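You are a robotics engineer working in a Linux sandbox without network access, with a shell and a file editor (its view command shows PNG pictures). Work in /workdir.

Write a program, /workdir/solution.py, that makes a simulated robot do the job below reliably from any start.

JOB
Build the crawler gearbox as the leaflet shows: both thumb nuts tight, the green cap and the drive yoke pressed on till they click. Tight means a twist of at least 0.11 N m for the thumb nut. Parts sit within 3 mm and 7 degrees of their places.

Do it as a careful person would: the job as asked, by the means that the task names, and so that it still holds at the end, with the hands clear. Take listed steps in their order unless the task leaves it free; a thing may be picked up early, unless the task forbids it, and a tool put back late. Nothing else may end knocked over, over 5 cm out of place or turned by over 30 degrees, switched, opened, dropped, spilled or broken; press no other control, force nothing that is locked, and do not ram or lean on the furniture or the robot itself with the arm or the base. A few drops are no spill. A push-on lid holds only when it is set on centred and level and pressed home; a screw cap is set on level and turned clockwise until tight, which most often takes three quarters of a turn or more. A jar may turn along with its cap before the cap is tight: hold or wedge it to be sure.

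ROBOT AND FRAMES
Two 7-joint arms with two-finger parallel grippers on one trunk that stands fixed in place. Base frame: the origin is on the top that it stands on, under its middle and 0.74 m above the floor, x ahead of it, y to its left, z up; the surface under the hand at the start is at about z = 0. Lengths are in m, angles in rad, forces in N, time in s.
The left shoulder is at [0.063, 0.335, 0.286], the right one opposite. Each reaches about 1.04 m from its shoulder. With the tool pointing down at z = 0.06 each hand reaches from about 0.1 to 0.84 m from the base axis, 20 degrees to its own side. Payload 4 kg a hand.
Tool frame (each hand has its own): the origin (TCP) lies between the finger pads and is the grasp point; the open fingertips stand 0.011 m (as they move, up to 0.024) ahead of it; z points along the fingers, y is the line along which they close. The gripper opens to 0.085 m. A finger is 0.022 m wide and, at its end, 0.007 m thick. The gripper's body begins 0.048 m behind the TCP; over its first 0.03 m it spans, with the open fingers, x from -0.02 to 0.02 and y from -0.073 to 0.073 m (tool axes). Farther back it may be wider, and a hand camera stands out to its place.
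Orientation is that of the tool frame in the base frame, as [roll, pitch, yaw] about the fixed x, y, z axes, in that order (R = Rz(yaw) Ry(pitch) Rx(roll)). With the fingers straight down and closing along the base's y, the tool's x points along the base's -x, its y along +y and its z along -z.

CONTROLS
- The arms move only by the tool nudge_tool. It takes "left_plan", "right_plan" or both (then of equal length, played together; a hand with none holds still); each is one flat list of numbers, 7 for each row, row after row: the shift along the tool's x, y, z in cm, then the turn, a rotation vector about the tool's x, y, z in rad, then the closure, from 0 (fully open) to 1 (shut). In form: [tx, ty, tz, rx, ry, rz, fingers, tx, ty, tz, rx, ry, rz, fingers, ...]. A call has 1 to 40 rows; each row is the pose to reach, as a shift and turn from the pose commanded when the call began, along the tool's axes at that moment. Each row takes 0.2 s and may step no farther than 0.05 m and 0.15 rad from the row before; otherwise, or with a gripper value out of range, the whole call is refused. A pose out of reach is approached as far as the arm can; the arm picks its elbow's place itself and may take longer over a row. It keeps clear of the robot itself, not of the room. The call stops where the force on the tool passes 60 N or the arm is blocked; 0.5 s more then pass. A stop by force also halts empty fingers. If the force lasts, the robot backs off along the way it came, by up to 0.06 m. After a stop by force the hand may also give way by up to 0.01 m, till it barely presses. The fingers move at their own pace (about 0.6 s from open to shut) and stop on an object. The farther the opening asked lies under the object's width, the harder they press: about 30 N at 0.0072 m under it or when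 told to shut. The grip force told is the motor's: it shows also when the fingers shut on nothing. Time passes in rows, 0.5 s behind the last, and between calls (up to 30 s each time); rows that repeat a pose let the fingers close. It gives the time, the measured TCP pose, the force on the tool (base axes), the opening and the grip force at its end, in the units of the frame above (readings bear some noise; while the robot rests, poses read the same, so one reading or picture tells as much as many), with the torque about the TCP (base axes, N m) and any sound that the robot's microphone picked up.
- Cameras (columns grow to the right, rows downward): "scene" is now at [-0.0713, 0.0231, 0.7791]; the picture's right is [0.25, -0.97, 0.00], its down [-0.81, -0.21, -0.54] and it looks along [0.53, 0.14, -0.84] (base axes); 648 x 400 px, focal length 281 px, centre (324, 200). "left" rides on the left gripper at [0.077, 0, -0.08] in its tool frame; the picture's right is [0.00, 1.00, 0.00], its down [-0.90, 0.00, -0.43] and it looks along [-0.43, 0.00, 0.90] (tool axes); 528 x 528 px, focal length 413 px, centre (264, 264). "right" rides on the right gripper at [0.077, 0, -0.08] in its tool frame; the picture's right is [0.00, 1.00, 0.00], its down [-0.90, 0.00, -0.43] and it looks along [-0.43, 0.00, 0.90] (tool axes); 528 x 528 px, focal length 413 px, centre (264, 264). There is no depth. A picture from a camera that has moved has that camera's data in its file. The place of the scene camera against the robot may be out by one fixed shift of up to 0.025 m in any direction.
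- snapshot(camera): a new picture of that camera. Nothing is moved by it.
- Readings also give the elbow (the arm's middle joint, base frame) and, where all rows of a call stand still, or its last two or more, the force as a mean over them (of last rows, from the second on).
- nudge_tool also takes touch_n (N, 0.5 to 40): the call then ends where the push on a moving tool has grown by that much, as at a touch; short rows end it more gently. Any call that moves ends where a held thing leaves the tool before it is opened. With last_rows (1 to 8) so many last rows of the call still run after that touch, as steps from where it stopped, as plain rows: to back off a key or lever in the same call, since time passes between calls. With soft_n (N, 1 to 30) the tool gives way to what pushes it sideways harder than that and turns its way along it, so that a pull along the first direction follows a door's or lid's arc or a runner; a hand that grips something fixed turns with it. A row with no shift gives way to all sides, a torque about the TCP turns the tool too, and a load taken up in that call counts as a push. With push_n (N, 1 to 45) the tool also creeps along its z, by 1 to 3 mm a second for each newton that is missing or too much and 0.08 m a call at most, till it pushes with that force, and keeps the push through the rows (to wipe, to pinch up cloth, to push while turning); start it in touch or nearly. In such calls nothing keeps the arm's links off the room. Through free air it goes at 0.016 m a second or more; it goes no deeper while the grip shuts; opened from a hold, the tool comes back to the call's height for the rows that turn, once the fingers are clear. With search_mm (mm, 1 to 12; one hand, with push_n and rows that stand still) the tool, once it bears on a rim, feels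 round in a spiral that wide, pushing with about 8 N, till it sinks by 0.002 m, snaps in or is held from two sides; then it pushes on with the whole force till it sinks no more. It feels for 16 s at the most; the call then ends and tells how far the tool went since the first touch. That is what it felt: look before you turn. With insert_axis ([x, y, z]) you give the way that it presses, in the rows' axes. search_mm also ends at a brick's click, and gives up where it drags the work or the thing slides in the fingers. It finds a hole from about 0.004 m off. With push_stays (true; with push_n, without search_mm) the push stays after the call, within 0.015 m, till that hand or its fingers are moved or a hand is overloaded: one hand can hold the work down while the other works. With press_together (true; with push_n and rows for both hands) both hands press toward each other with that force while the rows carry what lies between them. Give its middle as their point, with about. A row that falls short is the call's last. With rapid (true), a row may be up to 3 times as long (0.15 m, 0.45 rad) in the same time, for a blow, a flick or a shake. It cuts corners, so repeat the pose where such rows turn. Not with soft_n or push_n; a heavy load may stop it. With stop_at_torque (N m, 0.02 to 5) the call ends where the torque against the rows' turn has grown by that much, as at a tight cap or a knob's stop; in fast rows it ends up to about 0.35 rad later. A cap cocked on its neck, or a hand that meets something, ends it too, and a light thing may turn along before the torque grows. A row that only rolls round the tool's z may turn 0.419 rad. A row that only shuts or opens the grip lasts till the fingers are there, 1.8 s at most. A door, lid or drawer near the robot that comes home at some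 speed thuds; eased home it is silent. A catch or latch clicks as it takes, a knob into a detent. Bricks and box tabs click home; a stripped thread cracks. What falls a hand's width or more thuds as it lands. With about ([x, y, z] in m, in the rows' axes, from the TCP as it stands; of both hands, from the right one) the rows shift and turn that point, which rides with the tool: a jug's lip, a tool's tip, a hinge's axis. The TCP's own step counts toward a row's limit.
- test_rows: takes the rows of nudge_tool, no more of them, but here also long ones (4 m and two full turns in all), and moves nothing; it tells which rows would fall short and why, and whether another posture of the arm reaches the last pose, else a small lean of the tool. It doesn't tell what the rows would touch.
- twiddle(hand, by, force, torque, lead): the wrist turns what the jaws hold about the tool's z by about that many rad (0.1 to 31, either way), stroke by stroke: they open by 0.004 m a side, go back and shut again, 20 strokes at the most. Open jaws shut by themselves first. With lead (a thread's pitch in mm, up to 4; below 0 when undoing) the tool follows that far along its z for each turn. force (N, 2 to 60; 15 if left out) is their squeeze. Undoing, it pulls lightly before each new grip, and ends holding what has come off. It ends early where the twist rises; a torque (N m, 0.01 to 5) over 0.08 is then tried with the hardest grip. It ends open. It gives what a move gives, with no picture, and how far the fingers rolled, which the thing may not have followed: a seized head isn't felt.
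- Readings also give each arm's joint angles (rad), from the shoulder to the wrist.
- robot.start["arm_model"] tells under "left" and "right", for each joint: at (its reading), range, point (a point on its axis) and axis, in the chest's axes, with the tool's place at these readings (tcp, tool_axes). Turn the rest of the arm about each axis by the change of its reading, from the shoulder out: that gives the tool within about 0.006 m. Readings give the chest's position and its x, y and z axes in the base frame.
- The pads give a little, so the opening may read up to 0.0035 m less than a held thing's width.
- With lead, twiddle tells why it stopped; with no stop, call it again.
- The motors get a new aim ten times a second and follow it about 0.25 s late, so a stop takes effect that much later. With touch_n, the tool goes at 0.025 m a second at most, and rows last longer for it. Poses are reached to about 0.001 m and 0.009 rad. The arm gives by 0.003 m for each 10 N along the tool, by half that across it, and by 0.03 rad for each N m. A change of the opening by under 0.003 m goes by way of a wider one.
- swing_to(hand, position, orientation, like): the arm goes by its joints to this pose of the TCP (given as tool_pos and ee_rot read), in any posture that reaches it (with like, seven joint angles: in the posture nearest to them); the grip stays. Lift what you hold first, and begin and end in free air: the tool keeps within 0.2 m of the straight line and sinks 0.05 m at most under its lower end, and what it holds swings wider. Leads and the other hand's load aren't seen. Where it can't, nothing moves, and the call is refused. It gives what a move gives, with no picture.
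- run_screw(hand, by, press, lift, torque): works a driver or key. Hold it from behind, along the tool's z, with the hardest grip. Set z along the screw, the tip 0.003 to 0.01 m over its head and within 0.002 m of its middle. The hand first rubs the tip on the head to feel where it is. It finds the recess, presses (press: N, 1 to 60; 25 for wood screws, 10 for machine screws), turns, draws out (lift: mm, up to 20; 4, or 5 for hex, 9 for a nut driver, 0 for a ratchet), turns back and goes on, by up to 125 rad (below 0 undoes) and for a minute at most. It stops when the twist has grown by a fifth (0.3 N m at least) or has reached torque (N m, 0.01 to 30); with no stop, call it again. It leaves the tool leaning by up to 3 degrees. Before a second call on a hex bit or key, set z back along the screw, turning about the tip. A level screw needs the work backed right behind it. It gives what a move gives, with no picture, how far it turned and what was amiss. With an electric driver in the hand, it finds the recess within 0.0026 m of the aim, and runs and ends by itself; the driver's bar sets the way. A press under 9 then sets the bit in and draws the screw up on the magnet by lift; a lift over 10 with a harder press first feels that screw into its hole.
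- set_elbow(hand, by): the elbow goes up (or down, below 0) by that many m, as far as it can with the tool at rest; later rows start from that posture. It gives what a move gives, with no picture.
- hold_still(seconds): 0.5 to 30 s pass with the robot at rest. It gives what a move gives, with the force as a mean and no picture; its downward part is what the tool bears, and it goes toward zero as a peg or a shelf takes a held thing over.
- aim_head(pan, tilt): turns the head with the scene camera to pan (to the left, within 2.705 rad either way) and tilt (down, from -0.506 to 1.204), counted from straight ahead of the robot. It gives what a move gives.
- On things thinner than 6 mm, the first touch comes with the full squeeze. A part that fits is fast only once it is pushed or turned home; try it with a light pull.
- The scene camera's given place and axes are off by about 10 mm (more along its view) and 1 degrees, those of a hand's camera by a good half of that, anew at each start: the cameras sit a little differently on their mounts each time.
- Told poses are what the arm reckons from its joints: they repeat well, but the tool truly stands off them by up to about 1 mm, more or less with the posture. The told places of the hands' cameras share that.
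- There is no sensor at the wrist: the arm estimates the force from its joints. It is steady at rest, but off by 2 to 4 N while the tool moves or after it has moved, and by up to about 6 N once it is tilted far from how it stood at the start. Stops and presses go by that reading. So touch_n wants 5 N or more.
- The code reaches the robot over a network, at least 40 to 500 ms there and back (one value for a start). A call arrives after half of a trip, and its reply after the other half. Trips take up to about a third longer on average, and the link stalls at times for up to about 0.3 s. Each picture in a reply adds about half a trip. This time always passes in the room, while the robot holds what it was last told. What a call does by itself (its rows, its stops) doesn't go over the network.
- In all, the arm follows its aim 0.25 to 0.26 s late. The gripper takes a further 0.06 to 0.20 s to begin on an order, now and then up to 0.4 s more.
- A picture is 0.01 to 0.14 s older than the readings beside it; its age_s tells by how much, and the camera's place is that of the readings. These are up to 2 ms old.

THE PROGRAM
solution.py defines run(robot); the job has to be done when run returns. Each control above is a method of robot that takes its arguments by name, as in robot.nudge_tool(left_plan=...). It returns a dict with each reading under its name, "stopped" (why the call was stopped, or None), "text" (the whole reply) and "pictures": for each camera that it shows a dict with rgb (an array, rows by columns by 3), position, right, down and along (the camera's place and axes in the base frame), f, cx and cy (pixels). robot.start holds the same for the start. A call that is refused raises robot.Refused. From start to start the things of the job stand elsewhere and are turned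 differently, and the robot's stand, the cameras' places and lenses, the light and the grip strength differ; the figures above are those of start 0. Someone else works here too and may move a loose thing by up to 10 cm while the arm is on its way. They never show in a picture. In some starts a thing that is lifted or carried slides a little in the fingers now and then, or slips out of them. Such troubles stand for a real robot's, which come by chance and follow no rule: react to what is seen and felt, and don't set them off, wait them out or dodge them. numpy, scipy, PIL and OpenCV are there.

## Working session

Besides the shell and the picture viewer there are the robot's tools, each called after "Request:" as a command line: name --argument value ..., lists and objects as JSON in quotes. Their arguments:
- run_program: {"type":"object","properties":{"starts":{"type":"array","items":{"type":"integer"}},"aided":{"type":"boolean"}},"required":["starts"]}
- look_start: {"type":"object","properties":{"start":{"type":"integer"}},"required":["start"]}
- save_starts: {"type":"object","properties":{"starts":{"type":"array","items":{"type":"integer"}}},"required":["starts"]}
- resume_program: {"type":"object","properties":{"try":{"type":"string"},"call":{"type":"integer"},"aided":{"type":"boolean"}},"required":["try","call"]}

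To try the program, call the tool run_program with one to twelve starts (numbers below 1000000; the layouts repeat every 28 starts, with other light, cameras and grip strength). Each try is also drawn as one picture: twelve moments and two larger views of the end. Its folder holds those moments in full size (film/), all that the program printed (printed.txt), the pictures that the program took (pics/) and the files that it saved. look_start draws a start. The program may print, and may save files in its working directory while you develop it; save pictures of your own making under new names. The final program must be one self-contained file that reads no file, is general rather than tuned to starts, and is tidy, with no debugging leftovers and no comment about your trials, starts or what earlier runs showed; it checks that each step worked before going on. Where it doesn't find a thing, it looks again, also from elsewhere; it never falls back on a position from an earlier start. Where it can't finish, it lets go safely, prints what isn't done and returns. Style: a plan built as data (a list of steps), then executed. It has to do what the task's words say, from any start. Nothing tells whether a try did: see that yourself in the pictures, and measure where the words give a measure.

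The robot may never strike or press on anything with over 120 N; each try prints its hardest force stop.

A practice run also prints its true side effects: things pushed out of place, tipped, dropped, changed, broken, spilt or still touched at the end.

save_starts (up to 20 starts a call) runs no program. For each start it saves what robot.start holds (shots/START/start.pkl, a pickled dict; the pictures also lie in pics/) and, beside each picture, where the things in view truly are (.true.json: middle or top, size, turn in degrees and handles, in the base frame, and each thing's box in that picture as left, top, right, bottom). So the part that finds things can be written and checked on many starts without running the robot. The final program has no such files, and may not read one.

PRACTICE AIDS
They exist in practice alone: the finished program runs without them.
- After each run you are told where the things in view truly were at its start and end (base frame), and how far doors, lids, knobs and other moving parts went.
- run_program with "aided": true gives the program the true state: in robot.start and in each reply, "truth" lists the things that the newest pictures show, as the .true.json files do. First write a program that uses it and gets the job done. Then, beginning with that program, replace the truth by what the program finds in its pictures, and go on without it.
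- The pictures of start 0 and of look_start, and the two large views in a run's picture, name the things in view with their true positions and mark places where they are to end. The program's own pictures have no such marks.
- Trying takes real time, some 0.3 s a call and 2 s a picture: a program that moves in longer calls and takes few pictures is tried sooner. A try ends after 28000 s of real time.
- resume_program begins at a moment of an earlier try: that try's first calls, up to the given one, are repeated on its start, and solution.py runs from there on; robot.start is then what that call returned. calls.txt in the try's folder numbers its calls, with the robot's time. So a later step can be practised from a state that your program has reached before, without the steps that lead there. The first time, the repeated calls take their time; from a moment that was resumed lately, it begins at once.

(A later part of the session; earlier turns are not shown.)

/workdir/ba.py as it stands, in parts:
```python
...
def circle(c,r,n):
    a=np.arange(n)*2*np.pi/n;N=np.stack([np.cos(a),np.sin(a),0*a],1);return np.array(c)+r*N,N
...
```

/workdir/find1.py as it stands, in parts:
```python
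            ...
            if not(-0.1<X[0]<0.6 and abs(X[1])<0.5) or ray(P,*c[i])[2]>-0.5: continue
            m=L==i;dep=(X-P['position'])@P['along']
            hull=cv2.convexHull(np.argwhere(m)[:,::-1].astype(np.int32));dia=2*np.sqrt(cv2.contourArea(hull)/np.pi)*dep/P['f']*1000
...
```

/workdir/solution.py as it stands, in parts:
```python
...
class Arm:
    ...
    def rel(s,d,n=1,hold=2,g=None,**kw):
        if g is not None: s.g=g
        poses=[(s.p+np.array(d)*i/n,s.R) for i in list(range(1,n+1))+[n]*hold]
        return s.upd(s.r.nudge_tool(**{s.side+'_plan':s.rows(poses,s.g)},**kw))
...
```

View /tmp/m.png

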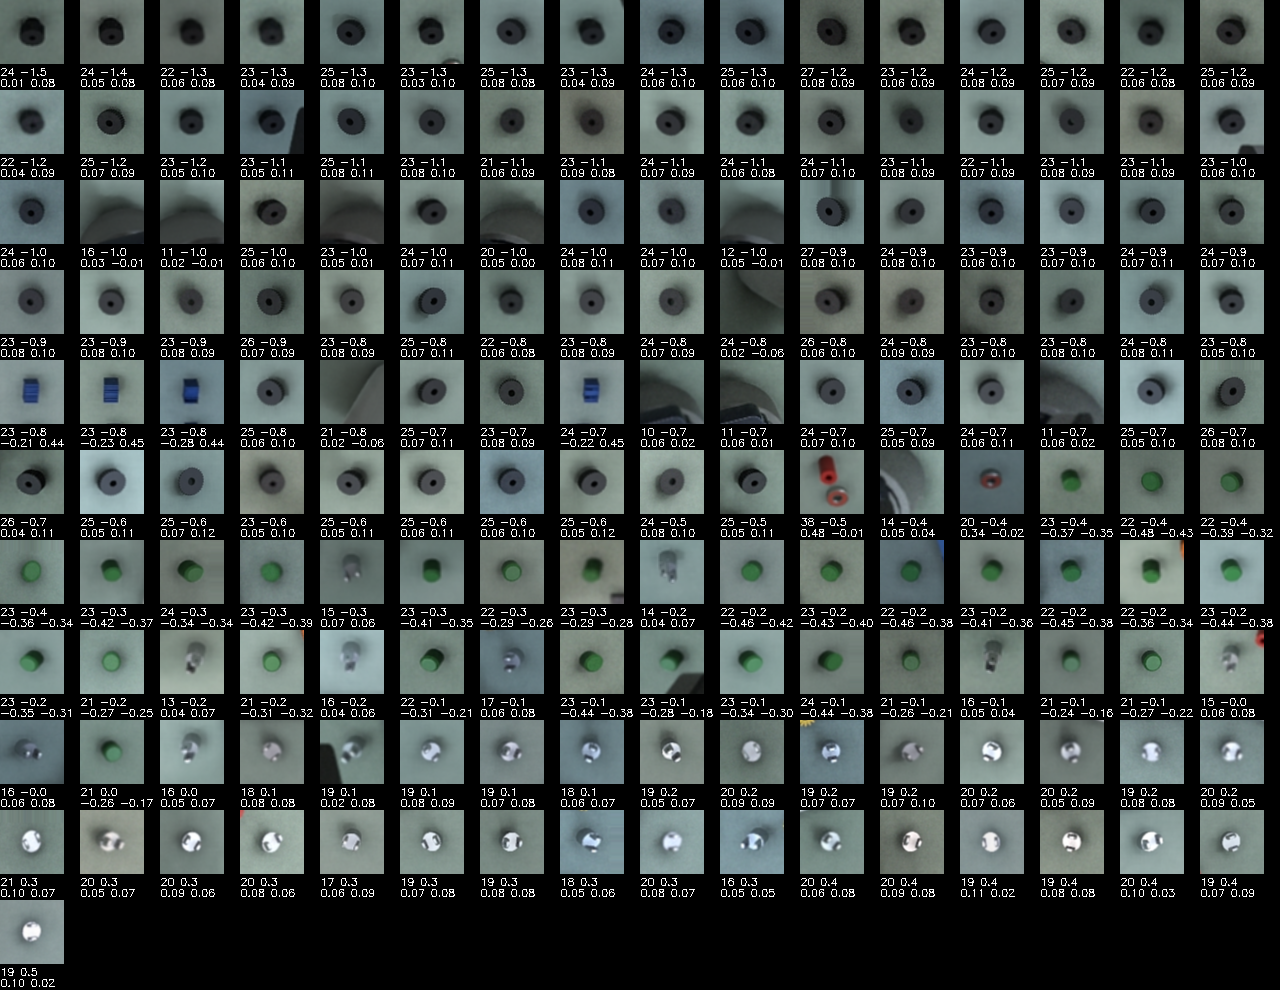

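```bash
cd /workdir
mkdir -p src; cat > src/20_vision.py <<'E'
# ---------------------------------------------------------------------------
# Pictures
# ---------------------------------------------------------------------------

class View:
    """A hand camera's picture, with the camera's place corrected by the hand's mount."""

    def __init__(self, picture, mount):
        self.rgb = picture["rgb"]
        self.image = cv2.GaussianBlur(self.rgb.astype(np.float32), (0, 0), 0.6)
        self.focal = picture["f"]
        self.centre = np.array([picture["cx"], picture["cy"]]) - 0.5
        self.told_eye = np.array(picture["position"], float)
        told = np.stack([picture["right"], picture["down"], picture["along"]], axis=1)
        self.told_axes = Rotation.from_matrix(told).as_matrix()
        self.set_mount(mount)

    def set_mount(self, mount):
        self.eye = self.told_eye + self.told_axes @ mount[:3]
        self.axes = self.told_axes @ Rotation.from_rotvec(mount[3:]).as_matrix()

    def project(self, points):
        local = (points - self.eye) @ self.axes
        return self.centre + self.focal * local[..., :2] / np.maximum(local[..., 2:], 1e-3)

    def on_level(self, pixels, z):
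        """The points at height z that are seen at these pixels."""
        flat = (np.asarray(pixels, float) - self.centre) / self.focal
        rays = np.concatenate([flat, np.ones_like(flat[..., :1])], axis=-1) @ self.axes.T
        return self.eye + rays * (z - self.eye[2]) / np.minimum(rays[..., 2:], -1e-3)

    def inside(self, pixels, border=3):
        size = np.array(self.rgb.shape[1::-1])
        return np.all((pixels >= border) & (pixels < size - 1 - border), axis=-1)

    def sample(self, pixels):
        flat = pixels.reshape(-1, pixels.shape[-2], 2).astype(np.float32)
        values = cv2.remap(self.image, flat, None, cv2.INTER_CUBIC, borderMode=cv2.BORDER_REPLICATE)
        return values.reshape(pixels.shape[:-1] + (3,))

    @cached_property
    def tones(self):
        """Redness, blueness and lightness of each pixel, as log ratios to the table's own."""
        logs = np.log(cv2.GaussianBlur(self.image, (0, 0), 0.7) + 4)
        red, blue, light = logs[..., 0] - logs[..., 1], logs[..., 2] - logs[..., 1], logs[..., 1]
        table = ((red > -0.3) & (red < -0.03) & (blue > -0.2) & (blue < 0.12)
                 & (red + 0.6 * blue < -0.075) & (light > 3.8))
        if table.sum() < 500:
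            table = np.ones_like(table)
        return tuple(tone - np.median(tone[table]) for tone in (red, blue, light))

    @cached_property
    def bare_table(self):
        red, blue, light = self.tones
        return (np.hypot(red, blue) < 0.06) & (light > -1.0)


# ---------------------------------------------------------------------------
# Fitting a known shape to the edges in pictures
# ---------------------------------------------------------------------------

def trace(edge, eye):
    """Points along an edge with outward normals and tangents, all in the part's own frame."""
    centre = np.array([edge.x, edge.y, edge.z])
    to_eye = eye - centre
    bearing = np.arctan2(to_eye[1], to_eye[0])
    grazing = np.arccos(min(1.0, edge.radius / max(np.hypot(*to_eye[:2]), 1e-6)))
    if edge.arc == "wall":
        if grazing < 1.0:
            return np.zeros((0, 1, 3)), np.zeros((0, 3)), np.zeros((0, 3))
        rise = np.tile(np.linspace(0, edge.top - edge.z, 14), 2)
        normals = heading(bearing + np.repeat([grazing, -grazing], 14))
        points = centre + edge.radius * normals + rise[:, None] * UP
        return points[:, None], normals, np.tile(UP, (28, 1))
    count = edge.teeth or 40
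    angles = np.arange(count) * 2 * np.pi / count
    near = np.abs(wrap(angles - bearing)) < grazing
    angles = angles[{"all": near | ~near, "near": near, "far": ~near}[edge.arc]]
    across = np.linspace(-np.pi, np.pi, 9) / count if edge.teeth else np.zeros(1)
    points = centre + edge.radius * heading(angles[:, None] + across)
    return points, heading(angles), heading(angles + np.pi / 2)


def edge_slopes(view, edge, origin, axes, motions, offsets):
    """For each visible point of an edge: how many pixels each motion shifts it outward, and
    the picture's slope at the given outward offsets. Of a toothed edge the tips count."""
    points, normals, tangents = trace(edge, (view.eye - origin) @ axes)
    points = origin + points @ axes.T
    middle = points[:, points.shape[1] // 2]
    pixels = view.project(middle)
    along = view.project(middle + 1e-4 * tangents @ axes.T) - pixels
    outward = np.stack([along[:, 1], -along[:, 0]], axis=1)
    outward /= np.linalg.norm(outward, axis=1, keepdims=True) + 1e-12
    away = view.project(middle + 1e-4 * normals @ axes.T) - pixels
    outward *= np.sign((away * outward).sum(axis=1, keepdims=True))
    seen = view.inside(pixels)
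    if not seen.any():
        return np.zeros((0, len(motions))), np.zeros((0, len(offsets)))
    shifts = [(view.project(middle + 1e-5 * (m[:3] + np.cross(m[3:], middle - origin))) - pixels)
              * outward for m in motions]
    rates = 1e5 * np.stack(shifts, axis=1).sum(axis=2)
    reach = np.concatenate([[offsets[0] - 0.5], offsets, [offsets[-1] + 0.5]])
    line = view.sample(view.project(points[seen])[:, :, None]
                       + outward[seen][:, None, None] * reach[:, None])
    if edge.tone is None:
        return rates[seen], np.linalg.norm(line[:, 0, :-2] - line[:, 0, 2:], axis=2) / 1.7
    level = (line @ np.array(edge.tone, np.float32)).max(axis=1)
    return rates[seen], level[:, :-2] - level[:, 2:]


def fit(views, edges, origin, axes, motions, span=0.003):
    """Move a shape by the given motions till its edges lie on those in the views. The first
    two motions are searched over the span. Gives origin, axes and the share of edge points met."""
    motions = np.array(motions, float)

    def gather(reach):
        offsets = np.arange(-reach, reach + 0.1, 0.5)
        found = [edge_slopes(view, edge, origin, axes, motions, offsets)
                 for view in views for edge in edges]
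        return offsets, np.concatenate([f[0] for f in found]), np.concatenate([f[1] for f in found])

    def moved(amounts):
        twist = amounts @ motions[:len(amounts)]
        return origin + twist[:3], Rotation.from_rotvec(twist[3:]).as_matrix() @ axes

    for width in (span, span / 3) if span else ():
        offsets, rates, slopes = gather(20)
        if len(rates) < 8:
            return origin, axes, 0.0
        steps = np.linspace(-width, width, 25)
        grid = np.array(list(itertools.product(steps, repeat=min(2, len(motions)))))
        index = np.rint((grid @ rates[:, :grid.shape[1]].T - offsets[0]) * 2).astype(int)
        votes = np.pad(np.sqrt(np.clip(slopes, 0, 40)), ((0, 0), (1, 1)))
        scores = votes[np.arange(len(votes)), np.clip(index + 1, 0, len(offsets) + 1)].sum(axis=1)
        origin, axes = moved(grid[scores.argmax()])

    share = 0.0
    for reach, scale in ((3, 1.5), (2.5, 1.0), (2, 0.6), (2, 0.4), (2, 0.4)):
        offsets, rates, slopes = gather(reach)
        if len(rates) < 8:
            return origin, axes, 0.0
        rows, peak = np.arange(len(slopes)), slopes[:, 1:-1].argmax(axis=1) + 1
        before, top, after = (slopes[rows, peak + i] for i in (-1, 0, 1))
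        real = (top >= before) & (top >= after) & (top > 2.0)
        misses = offsets[peak] + 0.25 * (before - after) / np.minimum(before - 2 * top + after, -1e-6)
        misses = np.where(real, misses, 0.0)
        weights = real * np.clip(top / 8, 0, 1) / (1 + (misses / scale) ** 2)
        normal = rates.T @ (rates * weights[:, None]) + np.eye(len(motions)) / 0.002 ** 2
        origin, axes = moved(np.linalg.solve(normal, rates.T @ (weights * misses)))
        share = np.mean(real & (np.abs(misses) < 0.9))
    return origin, axes, share


def shifts(*directions):
    return [np.concatenate([d, np.zeros(3)]) for d in directions]


def turn_about(axis, lever):
    """A turn, scaled so that one unit of it moves a point at the lever's distance by one unit."""
    return [np.concatenate([np.zeros(3), np.asarray(axis) / lever])]


E
cat > /tmp/head.py <<'E'
import itertools,cv2,numpy as np,pickle
from dataclasses import dataclass,replace
from functools import cached_property
from scipy.spatial.transform import Rotation
np.set_printoptions(precision=2,suppress=True,linewidth=160)
AHEAD,LEFT,UP=np.eye(3)
def wrap(a): return (a+np.pi)%(2*np.pi)-np.pi
def heading(a): return np.stack([np.cos(a),np.sin(a),np.zeros_like(a)],-1)
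@dataclass(frozen=True)
class Edge:
    radius:float;z:float;tone:tuple;arc:str='all';teeth:int=0;top:float=0;x:float=0;y:float=0
RED=(1,-1,0);GREEN=(-.5,1,-.5);WARM=(1,0,-1);DARK=(-.33,-.33,-.33);LIGHT=(.33,.33,.33)
neg=lambda t:tuple(-x for x in t)
exec(open('/workdir/src/20_vision.py').read())
def draw(V,edges,o,R,half=None,size=380):
    c=V.project(o+R@np.array([0,0,np.mean([e.z for e in edges])]));half=half or int(max(e.radius+abs(e.x) for e in edges)*1.5*413/np.linalg.norm(V.eye-o)+18);k=size/(2*half)
    M=np.array([[k,0,size/2-k*c[0]],[0,k,size/2-k*c[1]]]);im=cv2.warpAffine(V.rgb,M,(size,size),flags=cv2.INTER_CUBIC)
    im=np.clip(255*(im/255.)**0.75,0,255).astype(np.uint8)
    for e in edges:
        p=trace(e,(V.eye-o)@R)[0];p=p[:,p.shape[1]//2]
        for u in V.project(o+p@R.T): cv2.circle(im,tuple(np.rint((u-c)*k+size/2).astype(int).tolist()),1,(0,255,255),-1)
    return im
def sheet(ims,cols,f='/tmp/m.png'):
    ims=list(ims);ims+=[ims[0]*0]*(-len(ims)%cols);cv2.imwrite(f,np.vstack([np.hstack(ims[i:i+cols]) for i in range(0,len(ims),cols)])[...,::-1])
E
cp /tmp/head.py vhead.py
cat > dims.py <<'E'
from vhead import *
M={s:pickle.load(open(f'/tmp/cal3_{s}.pkl','rb'))[0] for s in('left','right')}
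E_=lambda r,z,*a,**k:Edge(r/1000,z/1000,*a,**k)
S={'bear':([0.158,0.016],'right',[E_(9.3,6.9,RED),E_(6.1,6.9,neg(RED))]),
'cap':([0.297,-0.172],'right',[E_(9,14,GREEN,'far'),E_(9,0,GREEN,'near'),E_(9,2,GREEN,'wall',top=0.012),E_(7,16,None)]),
'spacer':([0.388,-0.286],'right',[E_(8,24,RED,'far'),E_(8,0,RED,'near'),E_(8,4,RED,'wall',top=0.022),E_(3.5,24,None)]),
'spur':([0.378,-0.191],'right',[E_(25,11,WARM,'far',62),E_(25,0,WARM,'near',62),E_(4.3,12,DARK),E_(20,11,None),E_(8.5,12,None)]),
'small':([0.151,-0.043],'right',[E_(11.2,14,WARM,'far',16),E_(11.2,1,WARM,'near',16),E_(4.3,15,DARK)]),
'nut':([0.393,0.249],'left',[E_(11,18,DARK,'far',30),E_(11,6,DARK,'near',30),E_(3,18,DARK)]),
'large':([0.243,0.188],'left',[E_(26.2,13,DARK,'far',40),E_(26.2,1,DARK,'near',40),E_(4.3,15,DARK),E_(20,13,None),E_(8.5,15,None)]),
'idler':([0.142,-0.196],'left',[E_(21.2,13,LIGHT,'all',32),E_(4.3,15,DARK),E_(15,13,None),E_(8.5,15,None)])}
ims=[]
for n,(c,side,ed) in S.items():
    Vs=[View(pickle.load(open(f'runs/005_start0/{n}_{s}.pkl','rb'))[0],M[side]) for s in 'ts']
    o,R,q=fit(Vs,ed,np.r_[c,0.],np.eye(3),shifts(AHEAD,LEFT,UP));print(n,o*1000,round(q,2))
    for e in ed:
        if e.arc=='wall':continue
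        best=[]
        for dr in np.arange(-1,1.01,0.1):
            for dz in np.arange(-2,2.01,0.2):
                e2=replace(e,radius=e.radius+dr/1000,z=e.z+dz/1000)
                sl=np.concatenate([edge_slopes(V,e2,o,R,np.array(shifts(UP)),np.array([0.]))[1][:,0] for V in Vs])
                best.append((np.sqrt(sl.clip(0)).mean()**2,e2.radius*1000,e2.z*1000))
        print('    ',e.arc,e.radius*1000,e.z*1000,'->',np.array(max(best)))
    ims.append(draw(Vs[1],ed,o,R,size=330))
sheet(ims,4)
E
python3 dims.py
```

```text
bear [158.73  15.89  -1.67] 0.74
     all 9.3 6.9 -> [23.65  9.    6.9 ]
     all 6.1 6.9 -> [23.33  6.    6.9 ]
cap [ 298.06 -172.55   -2.76] 0.6
     far 9.0 14.0 -> [ 7.46  8.9  13.6 ]
     near 9.0 0.0 -> [3.95 8.9  1.6 ]
     all 7.0 16.0 -> [ 5.98  6.9  16.2 ]
spacer [ 387.39 -285.9    -0.74] 0.38
     far 8.0 24.0 -> [23.59  8.   23.  ]
     near 8.0 0.0 -> [ 9.46  7.3  -0.2 ]
     all 3.5 24.0 -> [14.32  3.3  23.  ]
spur [ 377.56 -191.48   -0.54] 0.42
     far 25.0 11.0 -> [28.08 25.2   9.8 ]
     near 25.0 0.0 -> [11.17 25.1   0.8 ]
     all 4.3 12.0 -> [19.14  4.1  10.4 ]
     all 20.0 11.0 -> [11.08 19.6   9.8 ]
     all 8.5 12.0 -> [ 7.85  8.8  10.8 ]
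small [151.51 -43.61  -1.  ] 0.4
     far 11.2 14.0 -> [13.74 11.1  13.8 ]
     near 11.2 1.0 -> [ 9.41 10.2   0.8 ]
     all 4.3 15.0 -> [10.11  4.4  14.6 ]
nut [389.64 248.2    1.56] 0.33
     far 11.0 18.0 -> [ 7.4 11.3 18. ]
     near 11.0 6.0 -> [ 5.65 11.1   4.4 ]
     all 3.0 18.0 -> [ 3.18  3.5  20.  ]
large [240.68 188.57  -0.48] 0.51
     far 26.2 13.0 -> [ 9.89 25.3  14.6 ]
     near 26.2 1.0 -> [ 7.77 25.2   2.6 ]
     all 4.3 15.0 -> [ 4.97  4.4  14.4 ]
     all 20.0 13.0 -> [ 5.46 19.1  14.6 ]
     all 8.5 15.0 -> [ 6.01  8.7  15.6 ]
idler [ 141.71 -195.27   -0.75] 0.33
     all 21.2 13.0 -> [14.79 20.7  14.2 ]
     all 4.3 15.0 -> [21.49  3.6  13.  ]
     all 15.0 13.0 -> [12.74 14.5  12.4 ]
     all 8.5 15.0 -> [16.98  8.3  16.  ]
```

View /tmp/m.png

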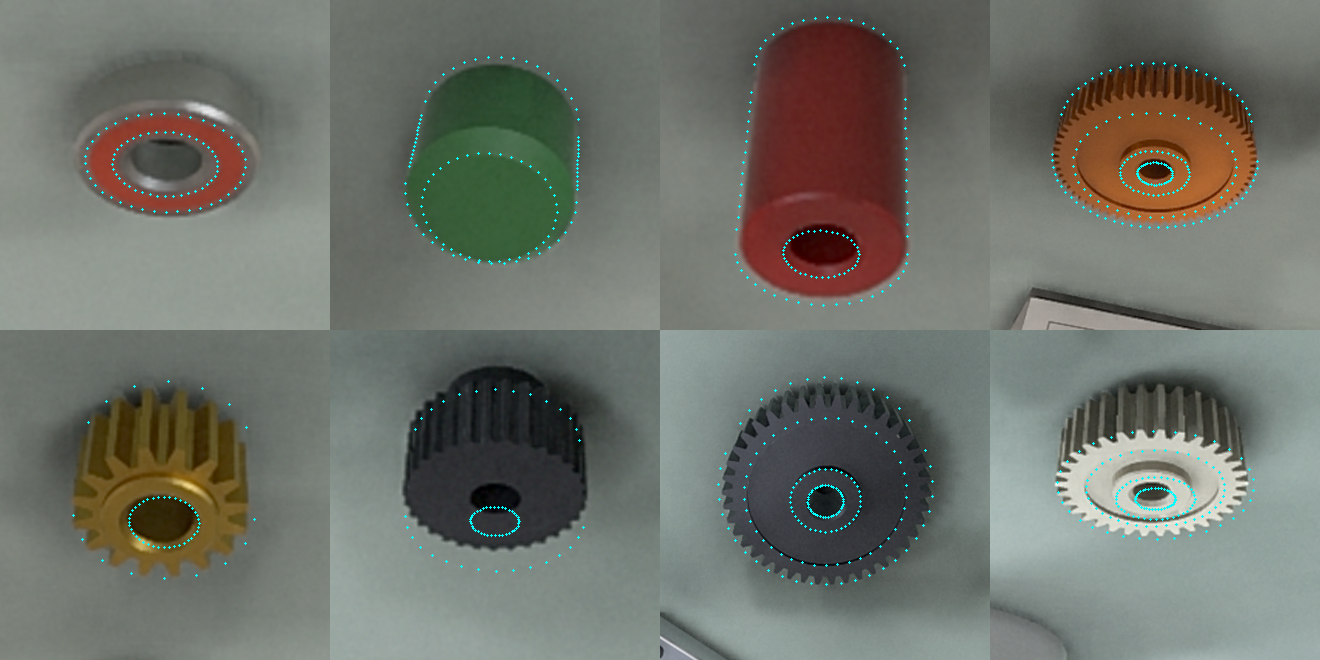

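```bash
cd /workdir && ls && cat src/20_vision.py && cat vhead.py
```

```text
ba.py
ba2.py
ba3.py
base0.py
base1.py
col.py
crop.py
dims.py
find1.py
lib0.py
montage.py
ortho.py
pics
pk.py
runs
shots
solution.py
src
start0
vhead.py
# ---------------------------------------------------------------------------
# Pictures
# ---------------------------------------------------------------------------

class View:
    """A hand camera's picture, with the camera's place corrected by the hand's mount."""

    def __init__(self, picture, mount):
        self.rgb = picture["rgb"]
        self.image = cv2.GaussianBlur(self.rgb.astype(np.float32), (0, 0), 0.6)
        self.focal = picture["f"]
        self.centre = np.array([picture["cx"], picture["cy"]]) - 0.5
        self.told_eye = np.array(picture["position"], float)
        told = np.stack([picture["right"], picture["down"], picture["along"]], axis=1)
        self.told_axes = Rotation.from_matrix(told).as_matrix()
        self.set_mount(mount)

    def set_mount(self, mount):
        self.eye = self.told_eye + self.told_axes @ mount[:3]
        self.axes = self.told_axes @ Rotation.from_rotvec(mount[3:]).as_matrix()

    def project(self, points):
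        local = (points - self.eye) @ self.axes
        return self.centre + self.focal * local[..., :2] / np.maximum(local[..., 2:], 1e-3)

    def on_level(self, pixels, z):
        """The points at height z that are seen at these pixels."""
        flat = (np.asarray(pixels, float) - self.centre) / self.focal
        rays = np.concatenate([flat, np.ones_like(flat[..., :1])], axis=-1) @ self.axes.T
        return self.eye + rays * (z - self.eye[2]) / np.minimum(rays[..., 2:], -1e-3)

    def inside(self, pixels, border=3):
        size = np.array(self.rgb.shape[1::-1])
        return np.all((pixels >= border) & (pixels < size - 1 - border), axis=-1)

    def sample(self, pixels):
        flat = pixels.reshape(-1, pixels.shape[-2], 2).astype(np.float32)
        values = cv2.remap(self.image, flat, None, cv2.INTER_CUBIC, borderMode=cv2.BORDER_REPLICATE)
        return values.reshape(pixels.shape[:-1] + (3,))

    @cached_property
    def tones(self):
        """Redness, blueness and lightness of each pixel, as log ratios to the table's own."""
        logs = np.log(cv2.GaussianBlur(self.image, (0, 0), 0.7) + 4)
        red, blue, light = logs[..., 0] - logs[..., 1], logs[..., 2] - logs[..., 1], logs[..., 1]
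        table = ((red > -0.3) & (red < -0.03) & (blue > -0.2) & (blue < 0.12)
                 & (red + 0.6 * blue < -0.075) & (light > 3.8))
        if table.sum() < 500:
            table = np.ones_like(table)
        return tuple(tone - np.median(tone[table]) for tone in (red, blue, light))

    @cached_property
    def bare_table(self):
        red, blue, light = self.tones
        return (np.hypot(red, blue) < 0.06) & (light > -1.0)


# ---------------------------------------------------------------------------
# Fitting a known shape to the edges in pictures
# ---------------------------------------------------------------------------

def trace(edge, eye):
    """Points along an edge with outward normals and tangents, all in the part's own frame."""
    centre = np.array([edge.x, edge.y, edge.z])
    to_eye = eye - centre
    bearing = np.arctan2(to_eye[1], to_eye[0])
    grazing = np.arccos(min(1.0, edge.radius / max(np.hypot(*to_eye[:2]), 1e-6)))
    if edge.arc == "wall":
        if grazing < 1.0:
            return np.zeros((0, 1, 3)), np.zeros((0, 3)), np.zeros((0, 3))
        rise = np.tile(np.linspace(0, edge.top - edge.z, 14), 2)
        normals = heading(bearing + np.repeat([grazing, -grazing], 14))
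        points = centre + edge.radius * normals + rise[:, None] * UP
        return points[:, None], normals, np.tile(UP, (28, 1))
    count = edge.teeth or 40
    angles = np.arange(count) * 2 * np.pi / count
    near = np.abs(wrap(angles - bearing)) < grazing
    angles = angles[{"all": near | ~near, "near": near, "far": ~near}[edge.arc]]
    across = np.linspace(-np.pi, np.pi, 9) / count if edge.teeth else np.zeros(1)
    points = centre + edge.radius * heading(angles[:, None] + across)
    return points, heading(angles), heading(angles + np.pi / 2)


def edge_slopes(view, edge, origin, axes, motions, offsets):
    """For each visible point of an edge: how many pixels each motion shifts it outward, and
    the picture's slope at the given outward offsets. Of a toothed edge the tips count."""
    points, normals, tangents = trace(edge, (view.eye - origin) @ axes)
    points = origin + points @ axes.T
    middle = points[:, points.shape[1] // 2]
    pixels = view.project(middle)
    along = view.project(middle + 1e-4 * tangents @ axes.T) - pixels
    outward = np.stack([along[:, 1], -along[:, 0]], axis=1)
    outward /= np.linalg.norm(outward, axis=1, keepdims=True) + 1e-12
    away = view.project(middle + 1e-4 * normals @ axes.T) - pixels
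    outward *= np.sign((away * outward).sum(axis=1, keepdims=True))
    seen = view.inside(pixels)
    if not seen.any():
        return np.zeros((0, len(motions))), np.zeros((0, len(offsets)))
    shifts = [(view.project(middle + 1e-5 * (m[:3] + np.cross(m[3:], middle - origin))) - pixels)
              * outward for m in motions]
    rates = 1e5 * np.stack(shifts, axis=1).sum(axis=2)
    reach = np.concatenate([[offsets[0] - 0.5], offsets, [offsets[-1] + 0.5]])
    line = view.sample(view.project(points[seen])[:, :, None]
                       + outward[seen][:, None, None] * reach[:, None])
    if edge.tone is None:
        return rates[seen], np.linalg.norm(line[:, 0, :-2] - line[:, 0, 2:], axis=2) / 1.7
    level = (line @ np.array(edge.tone, np.float32)).max(axis=1)
    return rates[seen], level[:, :-2] - level[:, 2:]


def fit(views, edges, origin, axes, motions, span=0.003):
    """Move a shape by the given motions till its edges lie on those in the views. The first
    two motions are searched over the span. Gives origin, axes and the share of edge points met."""
    motions = np.array(motions, float)

    def gather(reach):
        offsets = np.arange(-reach, reach + 0.1, 0.5)
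        found = [edge_slopes(view, edge, origin, axes, motions, offsets)
                 for view in views for edge in edges]
        return offsets, np.concatenate([f[0] for f in found]), np.concatenate([f[1] for f in found])

    def moved(amounts):
        twist = amounts @ motions[:len(amounts)]
        return origin + twist[:3], Rotation.from_rotvec(twist[3:]).as_matrix() @ axes

    for width in (span, span / 3) if span else ():
        offsets, rates, slopes = gather(20)
        if len(rates) < 8:
            return origin, axes, 0.0
        steps = np.linspace(-width, width, 25)
        grid = np.array(list(itertools.product(steps, repeat=min(2, len(motions)))))
        index = np.rint((grid @ rates[:, :grid.shape[1]].T - offsets[0]) * 2).astype(int)
        votes = np.pad(np.sqrt(np.clip(slopes, 0, 40)), ((0, 0), (1, 1)))
        scores = votes[np.arange(len(votes)), np.clip(index + 1, 0, len(offsets) + 1)].sum(axis=1)
        origin, axes = moved(grid[scores.argmax()])

    share = 0.0
    for reach, scale in ((3, 1.5), (2.5, 1.0), (2, 0.6), (2, 0.4), (2, 0.4)):
        offsets, rates, slopes = gather(reach)
        if len(rates) < 8:
            return origin, axes, 0.0
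        rows, peak = np.arange(len(slopes)), slopes[:, 1:-1].argmax(axis=1) + 1
        before, top, after = (slopes[rows, peak + i] for i in (-1, 0, 1))
        real = (top >= before) & (top >= after) & (top > 2.0)
        misses = offsets[peak] + 0.25 * (before - after) / np.minimum(before - 2 * top + after, -1e-6)
        misses = np.where(real, misses, 0.0)
        weights = real * np.clip(top / 8, 0, 1) / (1 + (misses / scale) ** 2)
        normal = rates.T @ (rates * weights[:, None]) + np.eye(len(motions)) / 0.002 ** 2
        origin, axes = moved(np.linalg.solve(normal, rates.T @ (weights * misses)))
        share = np.mean(real & (np.abs(misses) < 0.9))
    return origin, axes, share


def shifts(*directions):
    return [np.concatenate([d, np.zeros(3)]) for d in directions]


def turn_about(axis, lever):
    """A turn, scaled so that one unit of it moves a point at the lever's distance by one unit."""
    return [np.concatenate([np.zeros(3), np.asarray(axis) / lever])]


import itertools,cv2,numpy as np,pickle
from dataclasses import dataclass,replace
from functools import cached_property
from scipy.spatial.transform import Rotation
np.set_printoptions(precision=2,suppress=True,linewidth=160)
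AHEAD,LEFT,UP=np.eye(3)
def wrap(a): return (a+np.pi)%(2*np.pi)-np.pi
def heading(a): return np.stack([np.cos(a),np.sin(a),np.zeros_like(a)],-1)
@dataclass(frozen=True)
class Edge:
    radius:float;z:float;tone:tuple;arc:str='all';teeth:int=0;top:float=0;x:float=0;y:float=0
RED=(1,-1,0);GREEN=(-.5,1,-.5);WARM=(1,0,-1);DARK=(-.33,-.33,-.33);LIGHT=(.33,.33,.33)
neg=lambda t:tuple(-x for x in t)
exec(open('/workdir/src/20_vision.py').read())
def draw(V,edges,o,R,half=None,size=380):
    c=V.project(o+R@np.array([0,0,np.mean([e.z for e in edges])]));half=half or int(max(e.radius+abs(e.x) for e in edges)*1.5*413/np.linalg.norm(V.eye-o)+18);k=size/(2*half)
    M=np.array([[k,0,size/2-k*c[0]],[0,k,size/2-k*c[1]]]);im=cv2.warpAffine(V.rgb,M,(size,size),flags=cv2.INTER_CUBIC)
    im=np.clip(255*(im/255.)**0.75,0,255).astype(np.uint8)
    for e in edges:
        p=trace(e,(V.eye-o)@R)[0];p=p[:,p.shape[1]//2]
        for u in V.project(o+p@R.T): cv2.circle(im,tuple(np.rint((u-c)*k+size/2).astype(int).tolist()),1,(0,255,255),-1)
    return im
def sheet(ims,cols,f='/tmp/m.png'):
    ims=list(ims);ims+=[ims[0]*0]*(-len(ims)%cols);cv2.imwrite(f,np.vstack([np.hstack(ims[i:i+cols]) for i in range(0,len(ims),cols)])[...,::-1])
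```

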